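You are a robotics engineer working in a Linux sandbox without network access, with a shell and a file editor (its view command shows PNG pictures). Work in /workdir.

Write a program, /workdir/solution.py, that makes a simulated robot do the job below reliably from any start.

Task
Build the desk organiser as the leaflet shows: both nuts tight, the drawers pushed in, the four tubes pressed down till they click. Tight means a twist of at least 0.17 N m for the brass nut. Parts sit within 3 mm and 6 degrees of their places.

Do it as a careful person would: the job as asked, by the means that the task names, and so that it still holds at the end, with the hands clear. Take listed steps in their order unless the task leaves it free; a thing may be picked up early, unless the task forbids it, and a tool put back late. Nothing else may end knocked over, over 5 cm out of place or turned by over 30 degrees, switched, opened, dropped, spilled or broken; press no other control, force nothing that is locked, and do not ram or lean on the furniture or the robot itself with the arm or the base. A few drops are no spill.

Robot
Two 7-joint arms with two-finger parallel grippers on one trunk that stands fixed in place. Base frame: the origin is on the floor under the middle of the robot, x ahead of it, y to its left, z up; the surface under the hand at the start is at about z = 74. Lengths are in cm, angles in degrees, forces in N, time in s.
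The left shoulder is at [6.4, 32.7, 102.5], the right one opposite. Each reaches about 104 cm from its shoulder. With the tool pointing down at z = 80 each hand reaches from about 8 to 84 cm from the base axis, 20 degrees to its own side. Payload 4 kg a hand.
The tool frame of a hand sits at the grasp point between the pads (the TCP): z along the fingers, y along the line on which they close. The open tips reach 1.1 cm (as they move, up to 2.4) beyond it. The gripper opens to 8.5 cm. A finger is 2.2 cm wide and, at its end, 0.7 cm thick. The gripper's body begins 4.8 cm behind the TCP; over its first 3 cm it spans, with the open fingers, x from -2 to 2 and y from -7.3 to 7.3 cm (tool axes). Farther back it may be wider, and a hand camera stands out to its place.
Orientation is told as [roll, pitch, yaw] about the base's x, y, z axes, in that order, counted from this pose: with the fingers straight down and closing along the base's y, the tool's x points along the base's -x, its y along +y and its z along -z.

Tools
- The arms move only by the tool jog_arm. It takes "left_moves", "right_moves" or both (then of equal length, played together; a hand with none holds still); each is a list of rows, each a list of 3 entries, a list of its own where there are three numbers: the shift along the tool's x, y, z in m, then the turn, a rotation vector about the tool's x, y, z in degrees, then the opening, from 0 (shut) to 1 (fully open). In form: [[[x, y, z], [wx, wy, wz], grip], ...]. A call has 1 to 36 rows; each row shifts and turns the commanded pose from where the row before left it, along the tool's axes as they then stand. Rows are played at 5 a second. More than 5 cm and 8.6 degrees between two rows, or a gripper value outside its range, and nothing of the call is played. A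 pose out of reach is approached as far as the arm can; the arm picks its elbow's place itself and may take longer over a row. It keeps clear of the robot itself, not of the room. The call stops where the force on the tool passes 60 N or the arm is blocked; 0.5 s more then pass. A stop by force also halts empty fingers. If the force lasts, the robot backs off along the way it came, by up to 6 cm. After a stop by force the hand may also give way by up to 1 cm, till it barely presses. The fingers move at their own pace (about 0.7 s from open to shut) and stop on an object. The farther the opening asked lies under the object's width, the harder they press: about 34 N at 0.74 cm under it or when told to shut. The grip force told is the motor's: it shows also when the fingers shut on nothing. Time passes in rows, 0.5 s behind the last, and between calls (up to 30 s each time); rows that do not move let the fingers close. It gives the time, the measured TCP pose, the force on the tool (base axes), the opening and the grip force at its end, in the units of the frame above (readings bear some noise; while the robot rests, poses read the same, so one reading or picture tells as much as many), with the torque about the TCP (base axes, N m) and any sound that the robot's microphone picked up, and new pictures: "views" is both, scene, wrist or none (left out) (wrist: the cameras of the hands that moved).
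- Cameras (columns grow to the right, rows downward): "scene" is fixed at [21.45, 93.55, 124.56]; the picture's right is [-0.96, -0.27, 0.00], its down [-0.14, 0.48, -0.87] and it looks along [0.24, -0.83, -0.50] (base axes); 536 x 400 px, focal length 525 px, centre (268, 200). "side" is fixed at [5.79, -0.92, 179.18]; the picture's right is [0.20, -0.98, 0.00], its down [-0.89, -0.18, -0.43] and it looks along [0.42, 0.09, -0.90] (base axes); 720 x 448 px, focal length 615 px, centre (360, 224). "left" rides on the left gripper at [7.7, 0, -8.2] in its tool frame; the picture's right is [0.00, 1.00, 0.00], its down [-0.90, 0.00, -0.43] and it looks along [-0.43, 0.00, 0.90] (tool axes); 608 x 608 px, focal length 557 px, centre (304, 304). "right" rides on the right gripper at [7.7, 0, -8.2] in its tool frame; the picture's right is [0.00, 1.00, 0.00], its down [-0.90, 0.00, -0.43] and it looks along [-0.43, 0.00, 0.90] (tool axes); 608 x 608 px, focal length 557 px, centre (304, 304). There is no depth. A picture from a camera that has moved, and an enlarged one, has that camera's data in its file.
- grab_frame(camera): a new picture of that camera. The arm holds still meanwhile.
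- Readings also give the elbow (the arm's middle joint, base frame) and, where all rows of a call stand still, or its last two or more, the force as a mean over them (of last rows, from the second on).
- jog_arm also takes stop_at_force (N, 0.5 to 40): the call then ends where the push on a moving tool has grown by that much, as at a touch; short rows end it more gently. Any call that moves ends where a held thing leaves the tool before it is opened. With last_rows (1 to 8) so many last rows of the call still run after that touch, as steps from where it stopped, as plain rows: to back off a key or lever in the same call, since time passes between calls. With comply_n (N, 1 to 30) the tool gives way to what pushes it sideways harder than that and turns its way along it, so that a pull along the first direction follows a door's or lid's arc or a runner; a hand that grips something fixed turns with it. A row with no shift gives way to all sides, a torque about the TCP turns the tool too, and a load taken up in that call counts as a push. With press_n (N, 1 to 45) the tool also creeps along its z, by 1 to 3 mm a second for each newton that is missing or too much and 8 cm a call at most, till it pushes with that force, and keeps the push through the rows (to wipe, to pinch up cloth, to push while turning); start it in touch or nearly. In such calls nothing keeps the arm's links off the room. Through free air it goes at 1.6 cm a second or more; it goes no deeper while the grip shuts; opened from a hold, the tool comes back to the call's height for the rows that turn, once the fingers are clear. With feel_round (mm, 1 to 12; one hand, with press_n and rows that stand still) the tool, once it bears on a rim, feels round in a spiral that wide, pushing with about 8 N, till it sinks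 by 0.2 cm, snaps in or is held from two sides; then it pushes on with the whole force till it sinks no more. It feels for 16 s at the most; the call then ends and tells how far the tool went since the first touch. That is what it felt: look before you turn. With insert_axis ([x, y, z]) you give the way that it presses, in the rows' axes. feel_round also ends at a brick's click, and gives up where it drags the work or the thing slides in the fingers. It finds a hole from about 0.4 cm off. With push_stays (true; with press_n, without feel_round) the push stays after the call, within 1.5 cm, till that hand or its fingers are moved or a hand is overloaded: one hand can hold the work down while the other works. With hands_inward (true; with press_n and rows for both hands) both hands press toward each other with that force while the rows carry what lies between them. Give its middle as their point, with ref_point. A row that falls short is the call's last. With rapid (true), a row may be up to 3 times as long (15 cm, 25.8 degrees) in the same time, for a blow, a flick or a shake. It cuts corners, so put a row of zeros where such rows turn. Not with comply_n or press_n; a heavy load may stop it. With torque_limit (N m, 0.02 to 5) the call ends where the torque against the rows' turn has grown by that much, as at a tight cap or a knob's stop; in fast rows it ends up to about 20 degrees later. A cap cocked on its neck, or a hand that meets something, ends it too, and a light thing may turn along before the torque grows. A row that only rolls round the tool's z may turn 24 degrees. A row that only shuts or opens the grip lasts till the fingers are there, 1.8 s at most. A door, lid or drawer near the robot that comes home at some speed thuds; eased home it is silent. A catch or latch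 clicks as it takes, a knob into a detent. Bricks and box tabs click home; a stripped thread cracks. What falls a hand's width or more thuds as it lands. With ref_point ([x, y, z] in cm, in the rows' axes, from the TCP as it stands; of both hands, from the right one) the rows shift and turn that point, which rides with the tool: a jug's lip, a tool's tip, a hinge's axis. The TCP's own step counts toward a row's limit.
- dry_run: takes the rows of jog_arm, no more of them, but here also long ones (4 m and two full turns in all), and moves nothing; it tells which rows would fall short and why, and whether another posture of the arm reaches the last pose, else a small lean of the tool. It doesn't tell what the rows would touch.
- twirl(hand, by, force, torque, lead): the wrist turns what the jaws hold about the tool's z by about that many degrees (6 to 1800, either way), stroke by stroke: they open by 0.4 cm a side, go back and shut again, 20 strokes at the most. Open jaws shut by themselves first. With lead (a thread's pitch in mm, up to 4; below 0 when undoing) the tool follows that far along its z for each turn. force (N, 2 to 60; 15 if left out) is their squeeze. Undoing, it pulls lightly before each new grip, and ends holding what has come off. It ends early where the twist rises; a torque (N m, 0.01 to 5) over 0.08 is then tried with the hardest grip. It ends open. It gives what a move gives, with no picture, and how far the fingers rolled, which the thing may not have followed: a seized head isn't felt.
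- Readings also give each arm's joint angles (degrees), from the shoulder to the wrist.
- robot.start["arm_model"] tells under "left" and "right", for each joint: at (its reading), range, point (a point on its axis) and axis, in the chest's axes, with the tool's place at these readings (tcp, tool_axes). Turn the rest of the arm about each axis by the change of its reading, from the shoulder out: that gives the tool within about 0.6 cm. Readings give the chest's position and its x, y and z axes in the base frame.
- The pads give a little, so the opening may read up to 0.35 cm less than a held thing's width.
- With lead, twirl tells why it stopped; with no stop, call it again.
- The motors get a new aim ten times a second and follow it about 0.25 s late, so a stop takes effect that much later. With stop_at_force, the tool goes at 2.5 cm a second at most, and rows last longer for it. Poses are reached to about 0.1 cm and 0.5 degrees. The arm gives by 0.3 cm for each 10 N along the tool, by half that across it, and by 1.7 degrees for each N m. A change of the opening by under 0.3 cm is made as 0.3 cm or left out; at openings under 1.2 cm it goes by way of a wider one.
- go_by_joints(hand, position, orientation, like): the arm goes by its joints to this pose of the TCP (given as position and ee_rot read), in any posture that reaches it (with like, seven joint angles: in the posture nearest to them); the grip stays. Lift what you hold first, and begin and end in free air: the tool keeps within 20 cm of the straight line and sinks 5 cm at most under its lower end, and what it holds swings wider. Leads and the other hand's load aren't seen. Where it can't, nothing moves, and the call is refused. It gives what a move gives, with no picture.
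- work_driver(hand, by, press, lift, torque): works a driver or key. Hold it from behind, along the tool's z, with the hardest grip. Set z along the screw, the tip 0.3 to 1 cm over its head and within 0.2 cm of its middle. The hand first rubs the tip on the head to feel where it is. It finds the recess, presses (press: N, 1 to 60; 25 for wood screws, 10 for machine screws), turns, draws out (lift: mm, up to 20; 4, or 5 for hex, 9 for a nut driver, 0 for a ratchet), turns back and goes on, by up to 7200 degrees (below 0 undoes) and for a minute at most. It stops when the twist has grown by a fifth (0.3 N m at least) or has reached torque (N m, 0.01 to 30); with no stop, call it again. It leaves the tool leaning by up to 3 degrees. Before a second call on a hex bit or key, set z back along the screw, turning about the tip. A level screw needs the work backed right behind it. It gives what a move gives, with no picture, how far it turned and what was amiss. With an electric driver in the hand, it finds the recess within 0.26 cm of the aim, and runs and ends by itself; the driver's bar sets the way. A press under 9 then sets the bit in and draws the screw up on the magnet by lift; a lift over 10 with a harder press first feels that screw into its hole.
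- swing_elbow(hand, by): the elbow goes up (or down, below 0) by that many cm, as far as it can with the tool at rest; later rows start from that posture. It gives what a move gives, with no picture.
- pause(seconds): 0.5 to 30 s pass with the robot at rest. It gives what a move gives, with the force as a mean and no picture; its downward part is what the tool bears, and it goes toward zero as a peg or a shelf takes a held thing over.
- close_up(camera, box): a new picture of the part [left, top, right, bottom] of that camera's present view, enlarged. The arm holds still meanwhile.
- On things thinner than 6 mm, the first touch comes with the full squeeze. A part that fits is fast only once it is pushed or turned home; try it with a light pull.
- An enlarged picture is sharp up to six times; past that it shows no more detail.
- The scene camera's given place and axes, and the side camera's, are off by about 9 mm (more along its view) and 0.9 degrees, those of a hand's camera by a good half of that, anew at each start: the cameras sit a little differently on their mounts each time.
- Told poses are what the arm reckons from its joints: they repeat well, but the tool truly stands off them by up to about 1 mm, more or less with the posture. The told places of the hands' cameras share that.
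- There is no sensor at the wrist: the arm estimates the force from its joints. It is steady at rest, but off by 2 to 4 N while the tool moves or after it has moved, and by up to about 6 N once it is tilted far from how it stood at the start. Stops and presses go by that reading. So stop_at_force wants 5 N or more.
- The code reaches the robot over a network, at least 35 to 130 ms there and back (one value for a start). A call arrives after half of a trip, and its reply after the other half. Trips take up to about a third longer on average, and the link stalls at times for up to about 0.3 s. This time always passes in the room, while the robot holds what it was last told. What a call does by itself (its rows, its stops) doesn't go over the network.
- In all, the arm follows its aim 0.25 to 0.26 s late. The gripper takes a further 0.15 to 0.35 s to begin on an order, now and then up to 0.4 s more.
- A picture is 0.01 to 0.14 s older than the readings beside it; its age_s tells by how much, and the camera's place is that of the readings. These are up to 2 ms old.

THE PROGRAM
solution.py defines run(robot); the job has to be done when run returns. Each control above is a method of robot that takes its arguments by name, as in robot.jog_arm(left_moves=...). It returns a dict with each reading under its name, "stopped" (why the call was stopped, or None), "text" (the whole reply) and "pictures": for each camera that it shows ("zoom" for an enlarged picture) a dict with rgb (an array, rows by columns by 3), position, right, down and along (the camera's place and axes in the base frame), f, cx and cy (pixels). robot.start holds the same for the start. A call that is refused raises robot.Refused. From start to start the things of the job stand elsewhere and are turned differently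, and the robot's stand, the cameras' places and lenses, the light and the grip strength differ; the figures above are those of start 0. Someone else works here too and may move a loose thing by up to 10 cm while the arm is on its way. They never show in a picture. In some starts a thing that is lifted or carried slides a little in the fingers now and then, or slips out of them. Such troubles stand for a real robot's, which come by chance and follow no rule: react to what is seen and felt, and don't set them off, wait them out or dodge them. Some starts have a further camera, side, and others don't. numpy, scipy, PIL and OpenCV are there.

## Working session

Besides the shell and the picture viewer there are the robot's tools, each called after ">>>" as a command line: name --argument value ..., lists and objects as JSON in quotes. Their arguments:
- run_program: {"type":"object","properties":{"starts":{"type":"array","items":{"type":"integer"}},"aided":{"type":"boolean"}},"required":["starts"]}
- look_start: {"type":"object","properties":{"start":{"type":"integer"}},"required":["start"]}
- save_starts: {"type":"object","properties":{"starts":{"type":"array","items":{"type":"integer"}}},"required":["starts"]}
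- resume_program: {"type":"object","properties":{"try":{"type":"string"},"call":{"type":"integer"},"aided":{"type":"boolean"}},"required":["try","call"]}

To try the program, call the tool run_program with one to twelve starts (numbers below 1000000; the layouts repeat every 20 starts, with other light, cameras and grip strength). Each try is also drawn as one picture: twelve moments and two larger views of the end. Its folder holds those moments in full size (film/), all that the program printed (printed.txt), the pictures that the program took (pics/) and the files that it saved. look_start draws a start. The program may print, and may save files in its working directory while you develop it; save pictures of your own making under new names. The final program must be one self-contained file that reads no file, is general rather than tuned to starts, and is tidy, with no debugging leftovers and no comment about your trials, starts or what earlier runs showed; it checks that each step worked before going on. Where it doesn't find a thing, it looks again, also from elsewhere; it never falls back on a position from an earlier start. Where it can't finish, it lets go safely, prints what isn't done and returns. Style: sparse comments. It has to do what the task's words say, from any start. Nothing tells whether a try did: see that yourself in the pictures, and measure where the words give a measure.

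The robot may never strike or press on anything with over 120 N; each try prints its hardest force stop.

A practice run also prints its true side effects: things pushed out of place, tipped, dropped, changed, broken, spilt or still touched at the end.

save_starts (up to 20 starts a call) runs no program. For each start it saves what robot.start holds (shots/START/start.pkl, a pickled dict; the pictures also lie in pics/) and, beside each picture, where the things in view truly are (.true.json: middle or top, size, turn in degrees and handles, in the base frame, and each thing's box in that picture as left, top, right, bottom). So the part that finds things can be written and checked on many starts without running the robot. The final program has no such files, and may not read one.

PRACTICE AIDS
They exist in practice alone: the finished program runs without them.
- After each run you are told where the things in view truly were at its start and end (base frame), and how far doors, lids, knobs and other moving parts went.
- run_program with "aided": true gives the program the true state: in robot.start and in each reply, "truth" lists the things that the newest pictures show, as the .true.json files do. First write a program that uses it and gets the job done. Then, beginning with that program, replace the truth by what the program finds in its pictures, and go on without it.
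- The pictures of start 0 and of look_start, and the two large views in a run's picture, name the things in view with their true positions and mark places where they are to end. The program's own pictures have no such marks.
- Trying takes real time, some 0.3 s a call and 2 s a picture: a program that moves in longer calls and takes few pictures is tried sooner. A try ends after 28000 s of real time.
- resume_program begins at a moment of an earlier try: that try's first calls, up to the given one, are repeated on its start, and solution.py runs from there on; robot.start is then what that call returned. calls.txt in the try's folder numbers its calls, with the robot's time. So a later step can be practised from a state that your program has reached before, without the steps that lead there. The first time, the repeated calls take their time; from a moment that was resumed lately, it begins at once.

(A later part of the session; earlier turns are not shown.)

View /workdir/tmp/scenes.png

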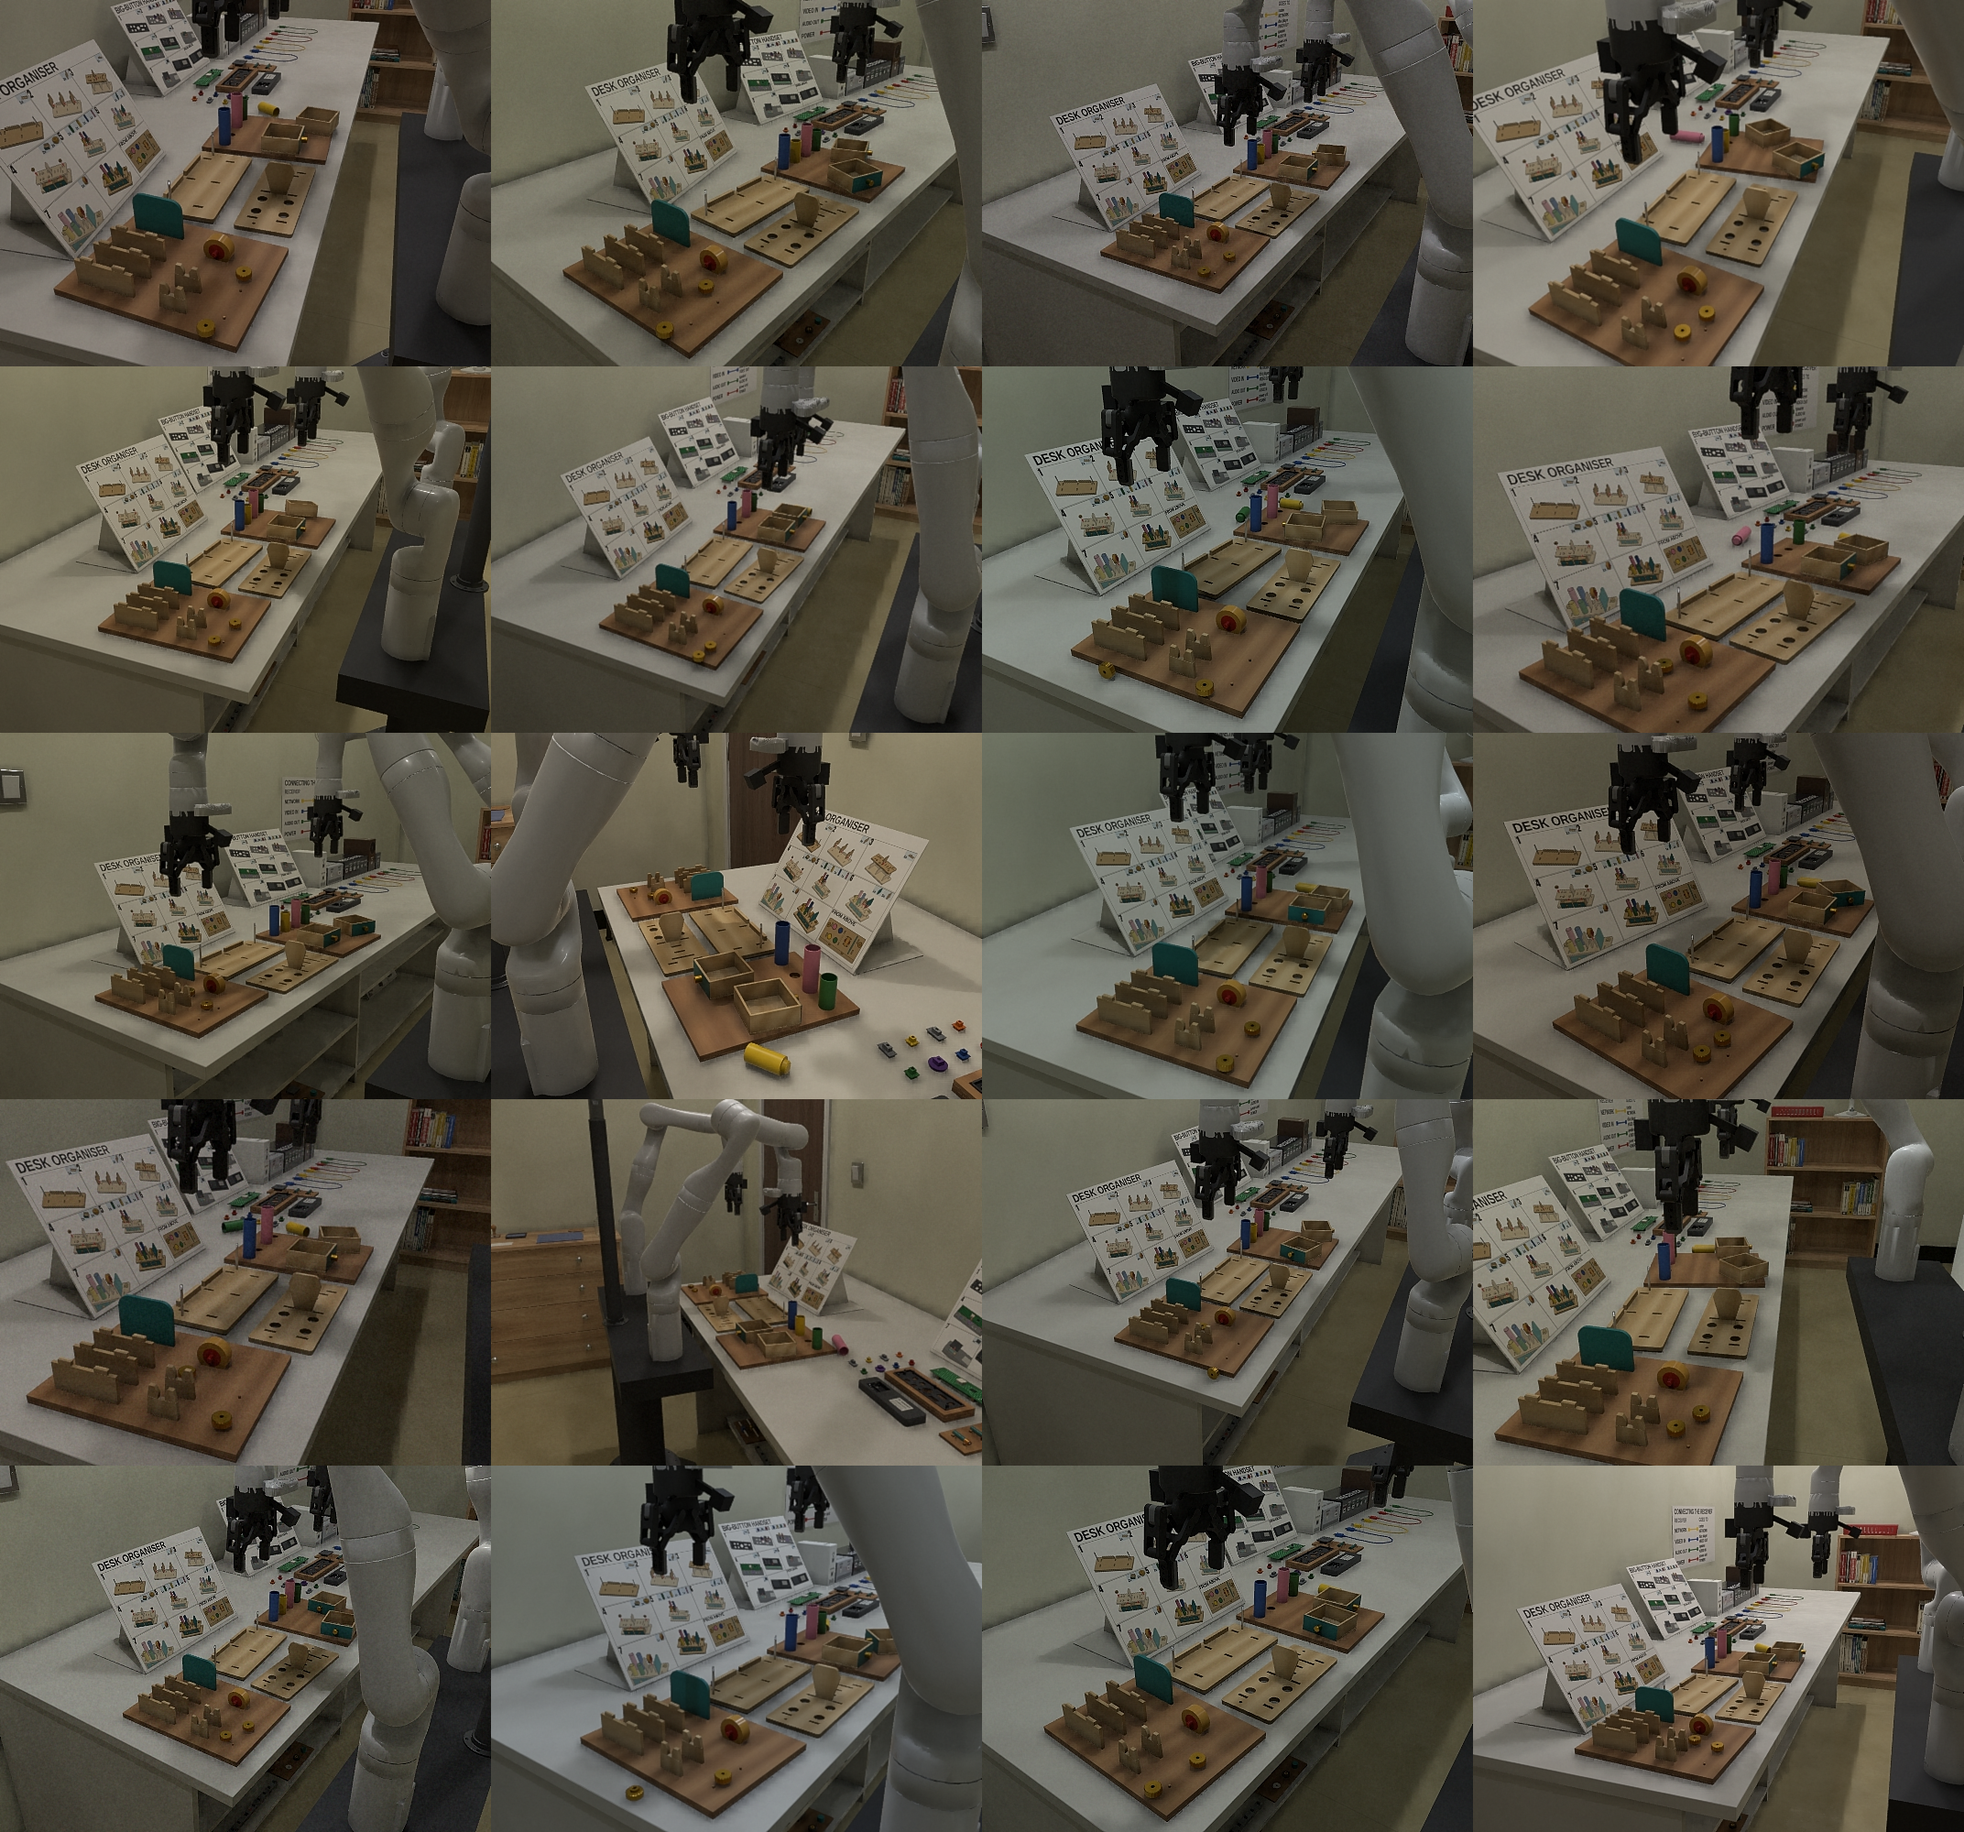

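```bash
cd /workdir; grep -E "^==|nut|drawer|tube|floor|deck|divider" tmp/summ.txt | sed -E 's/\[2.4, 2.4, 1.4\]//; s/\[9.1, 10.4, 3.9\]//; s/\[27.0, [0-9., ]*\]//; s/\[0.6, 9.6, 8.3\]//; s/\[3.0, 3.0, /[/; s/\[\(.scene.*//' | awk '/^== 7/{p=1} p' | cut -c1-150
```

```text
== 7 ['scene', 'right', 'left', 'side'] [44.24, 12.55, 109.24] [0.0, 0.0, 0.0] [47.08, -27.17, 102.41] [0.0, -0.1, 0.0] [-0.01, -0.0, 102.49] 
    brass nut [45.1, 27.9, 76.0]  -170.0 0 [75.3, 76.7] 
    brass nut [54.1, 23.9, 76.0]  84.0 0 [75.3, 76.7] 
    handled deck [45.8, -2.6, 77.9]  -93.0 0 [74.0, 81.9] 
    little drawer [47.1, -39.8, 77.2]  -15.0 0 [75.3, 79.2] 
    little drawer [49.3, -26.4, 77.2]  -90.0 0 [75.3, 79.2] 
    note divider [64.3, 17.3, 78.6]  -90.0 0 [74.5, 82.8] 
    organiser floor [59.9, -2.4, 77.6]  -90.0 0 [74.0, 81.3] 
    pencil tube [53.2, -49.6, 75.5] [6.8] -19.0 91 [73.9, 77.0] 
    pencil tube [64.0, -24.1, 79.4] [9.8] 90.0 0 [74.5, 84.3] 
    pencil tube [79.3, -37.7, 75.5] [9.8] -74.0 90 [73.9, 77.0] 
== 8 ['scene', 'right', 'left', 'side'] [56.62, 40.09, 99.55] [-0.1, -0.1, 0.0] [53.34, -10.55, 101.37] [0.0, 0.0, 0.0] [-0.0, 0.01, 102.47] 
    brass nut [52.0, 42.0, 76.0]  60.0 0 [75.3, 76.7] 
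    brass nut [59.5, 39.0, 76.0]  -140.0 0 [75.3, 76.7] 
    handled deck [50.0, 11.0, 77.9]  -90.0 0 [74.0, 81.9] 
    little drawer [51.0, -26.2, 77.2]  -115.0 0 [75.3, 79.2] 
    little drawer [54.6, -10.8, 77.2]  -94.0 0 [75.3, 79.2] 
    note divider [69.1, 32.1, 78.6]  -90.0 0 [74.5, 82.8] 
    organiser floor [66.4, 12.4, 77.6]  -89.0 0 [74.0, 81.3] 
    pencil tube [68.7, -20.6, 79.4] [9.8] 86.0 0 [74.5, 84.3] 
    pencil tube [69.0, -15.1, 77.9] [6.8] 86.0 0 [74.5, 81.3] 
    pencil tube [69.4, -9.5, 79.4] [9.8] 86.0 0 [74.5, 84.3] 
== 9 ['scene', 'right', 'left', 'side'] [42.06, 18.44, 108.34] [-0.1, 0.0, 0.0] [50.15, -20.94, 103.34] [0.2, 0.0, 0.0] [0.01, -0.01, 102.49] 
    brass nut [28.7, 34.7, 76.0]  -115.0 0 [75.3, 76.7] 
    brass nut [32.7, 28.2, 76.0]  103.0 0 [75.3, 76.7] 
    handled deck [31.5, 1.0, 77.9]  -89.0 0 [74.0, 81.9] 
    little drawer [35.1, -20.9, 77.2]  -89.0 0 [75.3, 79.2] 
    little drawer [39.8, -33.2, 77.2]  85.0 0 [75.3, 79.2] 
    note divider [47.3, 21.9, 78.6]  -89.0 0 [74.5, 82.8] 
    organiser floor [45.6, 1.0, 77.6]  -90.0 0 [74.0, 81.3] 
    pencil tube [34.3, -43.6, 75.5] [6.8] 126.0 91 [73.9, 77.0] 
    pencil tube [49.8, -18.3, 79.4] [9.8] 91.0 0 [74.5, 84.3] 
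    pencil tube [50.0, -29.5, 79.4] [9.8] 91.0 0 [74.5, 84.3] 
== 10 ['scene', 'right', 'left', 'side'] [45.49, 6.63, 106.42] [0.0, 0.0, 0.0] [46.73, -27.83, 107.41] [0.0, -0.1, 0.0] [-0.0, 0.01, 102.48] 
    brass nut [28.2, 19.9, 76.0]  89.0 0 [75.3, 76.7] 
    brass nut [28.8, 28.8, 76.0]  -74.0 0 [75.3, 76.7] 
    handled deck [29.5, -8.5, 77.9]  -90.0 0 [74.0, 81.9] 
    little drawer [30.3, -42.4, 77.2]  88.0 0 [75.3, 79.2] 
    little drawer [32.3, -30.8, 77.2]  -180.0 0 [75.3, 79.2] 
    note divider [47.2, 11.3, 78.6]  -91.0 0 [74.5, 82.8] 
    organiser floor [45.1, -8.8, 77.6]  -89.0 0 [74.0, 81.3] 
    pencil tube [38.8, -53.3, 75.5] [6.8] 180.0 91 [73.9, 77.0] 
    pencil tube [49.0, -40.3, 79.4] [9.8] 90.0 0 [74.5, 84.3] 
    pencil tube [49.0, -29.1, 79.4] [9.8] 90.0 0 [74.5, 84.3] 
== 11 ['scene', 'right', 'left', 'side'] [50.21, 21.01, 100.54] [0.0, -0.1, 0.0] [53.43, -22.19, 99.69] [0.1, 0.1, -0.1] [-0.01, 0.0, 102.5] 
    brass nut [30.0, 31.2, 76.0]  1.0 0 [75.3, 76.7] 
    brass nut [30.8, 35.5, 76.0]  -10.0 0 [75.3, 76.7] 
    handled deck [29.9, 1.9, 77.9]  -88.0 0 [74.0, 81.9] 
    little drawer [31.8, -34.0, 77.2]  -134.0 0 [75.3, 79.2] 
    little drawer [34.3, -21.4, 77.2]  -90.0 0 [75.3, 79.2] 
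    note divider [45.8, 22.7, 78.6]  -97.0 0 [74.5, 82.8] 
    organiser floor [44.0, 1.3, 77.6]  -90.0 0 [74.0, 81.3] 
    pencil tube [43.3, -42.6, 75.5] [6.8] -167.0 91 [73.9, 77.0] 
    pencil tube [49.0, -30.3, 79.4] [9.8] 90.0 0 [74.5, 84.3] 
    pencil tube [49.0, -19.1, 79.4] [9.8] 90.0 0 [74.5, 84.3] 
== 12 ['scene', 'right', 'left', 'side'] [53.81, 32.3, 102.22] [0.0, -0.1, 0.0] [53.19, -11.34, 101.78] [0.0, -0.1, -0.1] [-0.0, 0.01, 102.49] 
    brass nut [44.7, 46.6, 76.0]  92.0 0 [75.3, 76.7] 
    brass nut [53.5, 39.4, 76.0]  89.0 0 [75.3, 76.7] 
    handled deck [45.0, 11.0, 77.9]  -90.0 0 [74.0, 81.9] 
    little drawer [47.2, -25.6, 77.2]  20.0 0 [75.3, 79.2] 
    little drawer [49.3, -11.4, 77.2]  -90.0 0 [75.3, 79.2] 
    note divider [64.2, 32.8, 78.6]  -88.0 0 [74.5, 82.8] 
    organiser floor [60.7, 11.0, 77.6]  -90.0 0 [74.0, 81.3] 
    pencil tube [60.3, -33.8, 75.5] [6.8] 155.0 91 [73.9, 77.0] 
    pencil tube [64.0, -20.3, 79.4] [9.8] 90.0 0 [74.5, 84.3] 
    pencil tube [64.0, -9.1, 79.4] [9.8] 90.0 0 [74.5, 84.3] 
== 13 ['scene', 'right', 'left', 'side'] [43.17, 15.84, 107.39] [0.0, 0.1, 0.1] [47.94, -25.55, 103.49] [0.2, 0.0, -0.2] [-0.02, -0.01, 102.46] 
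    brass nut [27.4, 25.7, 76.0]  92.0 0 [75.3, 76.7] 
    brass nut [27.5, 19.7, 76.0]  92.0 0 [75.3, 76.7] 
    handled deck [30.0, -9.0, 77.9]  -90.0 0 [74.0, 81.9] 
    little drawer [32.9, -32.3, 77.2]  -89.0 0 [75.3, 79.2] 
    little drawer [36.7, -44.1, 77.2]  84.0 0 [75.3, 79.2] 
    note divider [46.8, 11.8, 78.6]  -88.0 0 [74.5, 82.8] 
    organiser floor [45.7, -9.0, 77.6]  -90.0 0 [74.0, 81.3] 
    pencil tube [47.6, -29.8, 79.4] [9.8] 91.0 0 [74.5, 84.3] 
    pencil tube [47.7, -35.4, 77.9] [6.8] 91.0 0 [74.5, 81.3] 
    pencil tube [55.1, -46.9, 75.5] [9.8] -16.0 90 [73.8, 77.2] 
== 14 ['scene', 'right', 'left', 'side'] [47.52, 40.97, 106.79] [0.0, -0.1, 0.0] [37.29, -4.96, 104.34] [0.0, 0.0, 0.0] [-0.0, -0.01, 102.48] 
    brass nut [43.3, 51.5, 75.2]  -6.0 90 [73.6, 76.9] 
    brass nut [52.9, 39.0, 76.0]  -29.0 0 [75.3, 76.7] 
    handled deck [45.0, 11.0, 77.9]  -90.0 0 [74.0, 81.9] 
    little drawer [46.2, -28.1, 77.2]  -65.0 0 [75.3, 79.2] 
    little drawer [46.5, -10.4, 77.2]  164.0 0 [75.3, 79.2] 
    note divider [62.2, 31.8, 78.6]  -89.0 0 [74.5, 82.8] 
    organiser floor [59.0, 11.3, 77.6]  -91.0 0 [74.0, 81.3] 
    pencil tube [63.8, -8.6, 79.4] [9.8] 91.0 0 [74.5, 84.3] 
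    pencil tube [64.0, -14.2, 77.9] [6.8] 91.0 0 [74.5, 81.3] 
    pencil tube [64.1, -19.8, 79.4] [9.8] 91.0 0 [74.5, 84.3] 
== 15 ['scene', 'right', 'left', 'side'] [47.22, 26.88, 103.16] [0.1, 0.0, 0.0] [48.97, -23.62, 105.89] [0.0, -0.1, 0.0] [-0.01, -0.01, 102.49] 
    brass nut [43.9, 32.8, 76.0]  85.0 0 [75.3, 76.7] 
    brass nut [46.6, 36.5, 76.0]  171.0 0 [75.3, 76.7] 
    handled deck [45.0, 1.0, 77.9]  -90.0 0 [74.0, 81.9] 
    little drawer [44.2, -24.1, 77.2]  -44.0 0 [75.3, 79.2] 
    little drawer [49.2, -39.3, 77.2]  -76.0 0 [75.3, 79.2] 
    note divider [62.1, 22.7, 78.6]  -95.0 0 [74.5, 82.8] 
    organiser floor [61.9, 1.7, 77.6]  -87.0 0 [74.0, 81.3] 
    pencil tube [58.7, -41.4, 75.5] [6.8] -81.0 90 [73.4, 77.6] 
    pencil tube [63.8, -17.9, 79.4] [9.8] 100.0 0 [74.5, 84.3] 
    pencil tube [65.6, -29.0, 79.4] [9.8] 100.0 0 [74.5, 84.3] 
== 16 ['scene', 'right', 'left', 'side'] [43.35, 15.29, 108.6] [0.0, 0.0, 0.1] [42.75, -17.14, 109.45] [0.0, 0.0, -0.1] [0.01, -0.01, 102.49] 
    brass nut [37.1, 25.3, 76.0]  92.0 0 [75.3, 76.7] 
    brass nut [39.1, 30.7, 76.0]  -58.0 0 [75.3, 76.7] 
    handled deck [41.1, -3.7, 77.9]  -92.0 0 [74.0, 81.9] 
    little drawer [40.8, -28.6, 77.2]  -169.0 0 [75.3, 79.2] 
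    little drawer [50.7, -40.5, 77.2]  178.0 0 [75.3, 79.2] 
    note divider [56.4, 17.4, 78.6]  -88.0 0 [74.5, 82.8] 
    organiser floor [57.0, -4.1, 77.6]  -84.0 0 [74.0, 81.3] 
    pencil tube [60.6, -24.3, 79.4] [9.8] 94.0 0 [74.5, 84.3] 
    pencil tube [61.0, -29.9, 77.9] [6.8] 94.0 0 [74.5, 81.3] 
    pencil tube [61.5, -35.5, 79.4] [9.8] 94.0 0 [74.5, 84.3] 
== 17 ['scene', 'right', 'left', 'side'] [50.5, 20.13, 103.59] [0.0, 0.0, 0.0] [49.64, -22.14, 106.01] [0.0, 0.0, 0.0] [0.0, 0.0, 102.49] 
    brass nut [34.3, 30.7, 76.0]  58.0 0 [75.3, 76.7] 
    brass nut [43.5, 39.2, 74.7]  177.0 180 [74.0, 75.4] 
    handled deck [35.0, -4.0, 77.9]  -90.0 0 [74.0, 81.9] 
    little drawer [35.1, -39.2, 77.2]  131.0 0 [75.3, 79.2] 
    little drawer [39.3, -26.4, 77.2]  -90.0 0 [75.3, 79.2] 
    note divider [52.3, 16.6, 78.6]  -95.0 0 [74.5, 82.8] 
    organiser floor [50.7, -4.0, 77.6]  -90.0 0 [74.0, 81.3] 
    pencil tube [54.0, -35.3, 79.4] [9.8] 90.0 0 [74.5, 84.3] 
    pencil tube [54.0, -24.1, 79.4] [9.8] 90.0 0 [74.5, 84.3] 
    pencil tube [56.0, -47.7, 75.5] [6.8] -155.0 90 [73.5, 77.5] 
== 18 ['scene', 'right', 'left', 'side'] [49.38, 22.69, 105.22] [0.0, 0.1, 0.1] [40.58, -21.62, 108.44] [0.0, 0.0, 0.1] [0.03, -0.0, 102.47] 
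    brass nut [47.4, 25.7, 76.0]  87.0 0 [75.3, 76.7] 
    brass nut [48.6, 34.0, 76.0]  -69.0 0 [75.3, 76.7] 
    handled deck [50.0, -4.0, 77.9]  -90.0 0 [74.0, 81.9] 
    little drawer [52.1, -27.7, 77.2]  174.0 0 [75.3, 79.2] 
    little drawer [55.0, -39.3, 77.2]  -89.0 0 [75.3, 79.2] 
    note divider [65.9, 16.2, 78.6]  -93.0 0 [74.5, 82.8] 
    organiser floor [65.7, -4.0, 77.6]  -90.0 0 [74.0, 81.3] 
    pencil tube [61.9, -49.2, 75.5] [6.8] -5.0 91 [73.9, 77.0] 
    pencil tube [69.4, -24.5, 79.4] [9.8] 91.0 0 [74.5, 84.3] 
    pencil tube [69.6, -35.7, 79.4] [9.8] 91.0 0 [74.5, 84.3] 
== 19 ['scene', 'right', 'left', 'side'] [45.02, 30.57, 107.13] [0.1, -0.2, 0.0] [37.25, -5.01, 105.33] [0.0, 0.1, 0.1] [-0.0, 0.0, 102.48] 
    brass nut [48.3, 41.8, 76.0]  87.0 0 [75.3, 76.7] 
    brass nut [53.7, 40.5, 76.0]  -83.0 0 [75.3, 76.7] 
    handled deck [50.0, 11.0, 77.9]  -90.0 0 [74.0, 81.9] 
    little drawer [49.2, -27.2, 77.2]  -87.0 0 [75.3, 79.2] 
    little drawer [54.5, -11.4, 77.2]  -89.0 0 [75.3, 79.2] 
    note divider [66.8, 32.2, 78.6]  -93.0 0 [74.5, 82.8] 
    organiser floor [64.9, 11.7, 77.6]  -94.0 0 [74.0, 81.3] 
    pencil tube [59.5, -33.4, 75.5] [6.8] 147.0 91 [73.9, 77.0] 
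    pencil tube [69.2, -8.8, 79.4] [9.8] 91.0 0 [74.5, 84.3] 
    pencil tube [69.4, -20.0, 79.4] [9.8] 91.0 0 [74.5, 84.3] 
```

```bash
cd /workdir; cat > dev/base.py <<'E'
import numpy as np, cv2, pickle, time
from scipy.spatial.transform import Rotation as Rot
R0=np.diag([-1.,1,-1])
def rpy(r,p,y): return Rot.from_euler('xyz',[r,p,y],degrees=True).as_matrix()@R0
class Bot:
    def __init__(s,robot):
        s.r=robot; s.last=robot.start; s.grip={'left':1.,'right':1.}
    def pose(s,h):
        return np.array(s.last[h+'_position'],float), rpy(*s.last[h+'_ee_rot'])
    def rows(s,p0,R_0,p1,R_1,g,step=4.5,ang=8):
        rv=Rot.from_matrix(R_0.T@R_1).as_rotvec(degrees=True)
        n=max(1,int(np.ceil(max(np.linalg.norm(p1-p0)/step,np.linalg.norm(rv)/ang))))
        out=[];R=R_0
        for i in range(n):
            out.append([list(map(float,R.T@(p1-p0)/n/100)),list(map(float,rv/n)),float(g)])
            R=R@Rot.from_rotvec(rv/n,degrees=True).as_matrix()
        return out
    def move(s,h,p,R=None,g=None,step=4.5,**k):
        p0,R_0=s.pose(h)
        if g is not None: s.grip[h]=g
        rows=s.rows(p0,R_0,np.array(p,float),R_0 if R is None else R,s.grip[h],step)
        while rows:
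            s.last=s.r.jog_arm(**{h+'_moves':rows[:36]},**k); rows=rows[36:]
        return s.last
E
cat dev/base.py > solution.py; cat >> solution.py <<'E'
def run(robot):
    b=Bot(robot)
    r=robot.close_up(camera='side',box=[200,0,460,170]); print(r['text']); print({k:v for k,v in r['pictures']['zoom'].items() if k!='rgb'}, r['pictures']['zoom']['rgb'].shape)
    r=b.move('right',[45,-25,107]); print(r['text'])
    r=b.move('left',[58,11,104],rpy(0,-25,0),views='wrist'); print(r['text'])
    for i in range(3):
        for j in range(3):
            r=robot.close_up(camera='left',box=[j*190,i*140,j*190+228,i*140+228])
E
```

```text
(no output)
```

>>> run_program --starts '[0]'

```text
start 0: the program ran to its end; ended at 5 s after 12 calls; force stops 0; side effects: none; picture: runs/002_start0/film.png
truly, at the start (base frame, cm): organiser floor middle [55.6, 11.0, 77.6], turned -90.0 degrees; handled deck middle [40.0, 11.0, 77.9], turned -90.0 degrees; side wall middle [58.4, 46.8, 77.4], turned -95.0 degrees; side wall middle [57.9, 42.3, 77.4], turned -95.0 degrees; side wall middle [57.5, 37.8, 77.4], turned -95.0 degrees; little drawer middle [43.4, -11.0, 77.2], turned -88.0 degrees; little drawer middle [37.8, -25.2, 77.2], turned -9.0 degrees; forked cheek middle [46.9, 47.8, 77.1], turned -95.0 degrees; forked cheek middle [46.5, 43.4, 77.1], turned -95.0 degrees; tape reel middle [44.7, 34.5, 76.9], turned -95.0 degrees; note divider middle [56.9, 31.3, 78.6], turned -95.0 degrees; brass nut middle [40.9, 50.7, 76.0], turned -67.0 degrees; brass nut middle [39.2, 38.5, 76.0], turned -10.0 degrees; pencil tube middle [58.5, -19.3, 79.4], turned 92.0 degrees; pencil tube middle [58.0, -8.1, 79.4], turned 92.0 degrees; pencil tube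 middle [53.6, -33.9, 75.5], turned 149.0 degrees
truly, at the end (base frame, cm): organiser floor middle [55.6, 11.0, 77.6], turned -90.0 degrees; handled deck middle [40.0, 11.0, 77.9], turned -90.0 degrees; side wall middle [58.4, 46.8, 77.4], turned -95.0 degrees; side wall middle [57.9, 42.3, 77.4], turned -95.0 degrees; side wall middle [57.5, 37.8, 77.4], turned -95.0 degrees; little drawer middle [43.4, -11.0, 77.2], turned -88.0 degrees; little drawer middle [37.8, -25.2, 77.2], turned -9.0 degrees; forked cheek middle [46.9, 47.8, 77.1], turned -95.0 degrees; forked cheek middle [46.5, 43.4, 77.1], turned -95.0 degrees; tape reel middle [44.7, 34.5, 76.9], turned -95.0 degrees; note divider middle [56.9, 31.3, 78.6], turned -95.0 degrees; brass nut middle [40.9, 50.7, 76.0], turned -67.0 degrees; brass nut middle [39.2, 38.5, 76.0], turned -10.0 degrees; pencil tube middle [58.5, -19.3, 79.4], turned 92.0 degrees; pencil tube middle [58.0, -8.1, 79.4], turned 92.0 degrees; pencil tube middle [53.6, -33.9, 75.5], turned 149.0 degrees
2.64 times; it has an f, cx and cy of its own
{'position': array([  5.79,  -0.92, 179.18]), 'right': array([ 0.1986, -0.9801,  0.    ]), 'down': array([-0.8855, -0.1794, -0.4285]), 'along': array([ 0.42  ,  0.0851, -0.9035]), 'f': 1621.9, 'cx': 439.1, 'cy': 590.3, 'age_s': 0.111} (448, 720, 3)
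t: 2.3
left_position: [44.46, 31.24, 109.66]
left_ee_rot: [0.0, -0.1, 0.1]
left_force: [0.7, 0.2, -0.3]
left_ft_torque: [-0.12, 0.16, 0.05]
left_width: 8.53
left_finger_force: 0.1
left_joint angles: [128.8, -43.7, 74.1, 87.7, 42.9, 102.5, 131.0]
left_elbow: [24.69, 54.7, 133.31]
right_position: [45.01, -24.94, 106.99]
right_ee_rot: [0.0, 0.1, 0.1]
right_force: [0.4, 0.1, -0.6]
right_ft_torque: [-0.01, -0.03, -0.13]
right_width: 8.53
right_finger_force: 0.1
right_joint angles: [-0.4, 13.0, -15.1, 87.7, 3.4, 79.8, 165.1]
right_elbow: [15.3, -33.6, 143.49]
right joints allow a turn about the tool's z of: [350.0, -10.0]
chest position: [-0.01, -0.01, 102.47]
chest axes: [[1.0, 0.0, 0.0], [0.0, 1.0, 0.0], [0.0, 0.0, 1.0]]
t: 4.1
left_position: [57.98, 10.96, 103.98]
left_ee_rot: [0.1, -24.7, 0.1]
left_force: [-1.0, -1.4, -0.3]
left_ft_torque: [-0.02, -0.11, 0.08]
left_width: 8.53
left_finger_force: 0.0
left_joint angles: [163.0, -43.8, 95.7, 88.7, 66.9, 78.3, 108.8]
left_elbow: [33.7, 40.19, 133.32]
right_position: [45.02, -24.96, 106.98]
right_ee_rot: [0.0, 0.0, 0.0]
right_force: [-0.2, -0.7, -0.7]
right_ft_torque: [0.06, -0.11, -0.16]
right_width: 8.53
right_finger_force: 0.1
right_joint angles: [-0.4, 13.0, -15.1, 87.7, 3.4, 79.8, 165.0]
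right_elbow: [15.3, -33.6, 143.49]
left joints allow a turn about the tool's z of: [70.0, -300.0]
chest position: [-0.01, -0.01, 102.47]
chest axes: [[1.0, 0.0, 0.0], [0.0, 1.0, 0.0], [0.0, 0.0, 1.0]]
```

```bash
cd /workdir; ls -R runs/002_start0 | head -70; cat runs/002_start0/calls.txt
```

```text
runs/002_start0:
calls.txt
film
film.png
pics
printed.txt
solution.py

runs/002_start0/film:
00_0s.png
01_0s.png
02_0s.png
03_5s.png
04_5s.png
05_5s.png
06_5s.png
07_5s.png
08_5s.png
09_5s.png
10_5s.png
11_5s.png

runs/002_start0/pics:
000_left.json
000_left.png
000_right.json
000_right.png
000_scene.json
000_scene.png
000_side.json
000_side.png
001_zoom.json
001_zoom.png
003_left.json
003_left.png
004_zoom.json
004_zoom.png
005_zoom.json
005_zoom.png
006_zoom.json
006_zoom.png
007_zoom.json
007_zoom.png
008_zoom.json
008_zoom.png
009_zoom.json
009_zoom.png
010_zoom.json
010_zoom.png
011_zoom.json
011_zoom.png
013_zoom.json
013_zoom.png
1 0.1 s close_up
2 2.3 s jog_arm
3 4.1 s jog_arm
4 4.2 s close_up
5 4.3 s close_up
6 4.5 s close_up
7 4.6 s close_up
8 4.7 s close_up
9 4.8 s close_up
10 4.9 s close_up
11 5.0 s close_up
12 5.2 s close_up
```

View /workdir/runs/002_start0/pics/001_zoom.png

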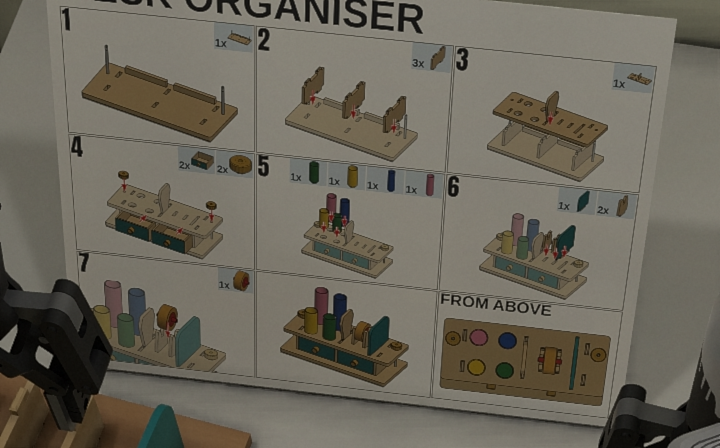

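View /workdir/runs/002_start0/pics/003_left.png

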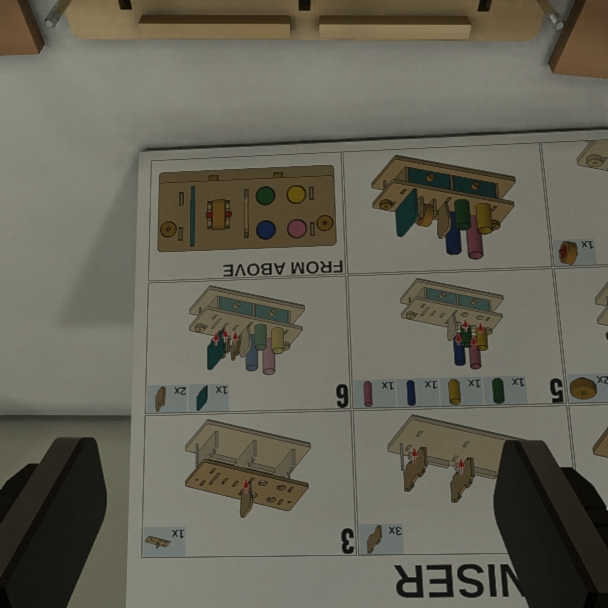

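```bash
cd /workdir; python3 -c "
from PIL import Image
import glob,cv2,numpy as np
fs=sorted(glob.glob('runs/002_start0/pics/*_zoom.png'))[1:]
W=Image.new('RGB',(608*3,608*3))
for i,f in enumerate(fs):
    W.paste(Image.open(f).convert('RGB'),((i%3)*608,(i//3)*608))
W=W.rotate(180).point(lambda v:min(255,int(v*1.7)))
W.save('tmp/a.png')
W=Image.new('RGB',(500*4,312*5))
for s in range(20):
    import pickle
    st=pickle.load(open(f'shots/{s}/start.pkl','rb'))
    im=Image.fromarray(st['pictures']['side']['rgb']).resize((500,312))
    W.paste(im,((s%4)*500,(s//4)*312))
W.point(lambda v:min(255,int(v*1.4))).save('tmp/b.png')
"
```

```text
(no output)
```

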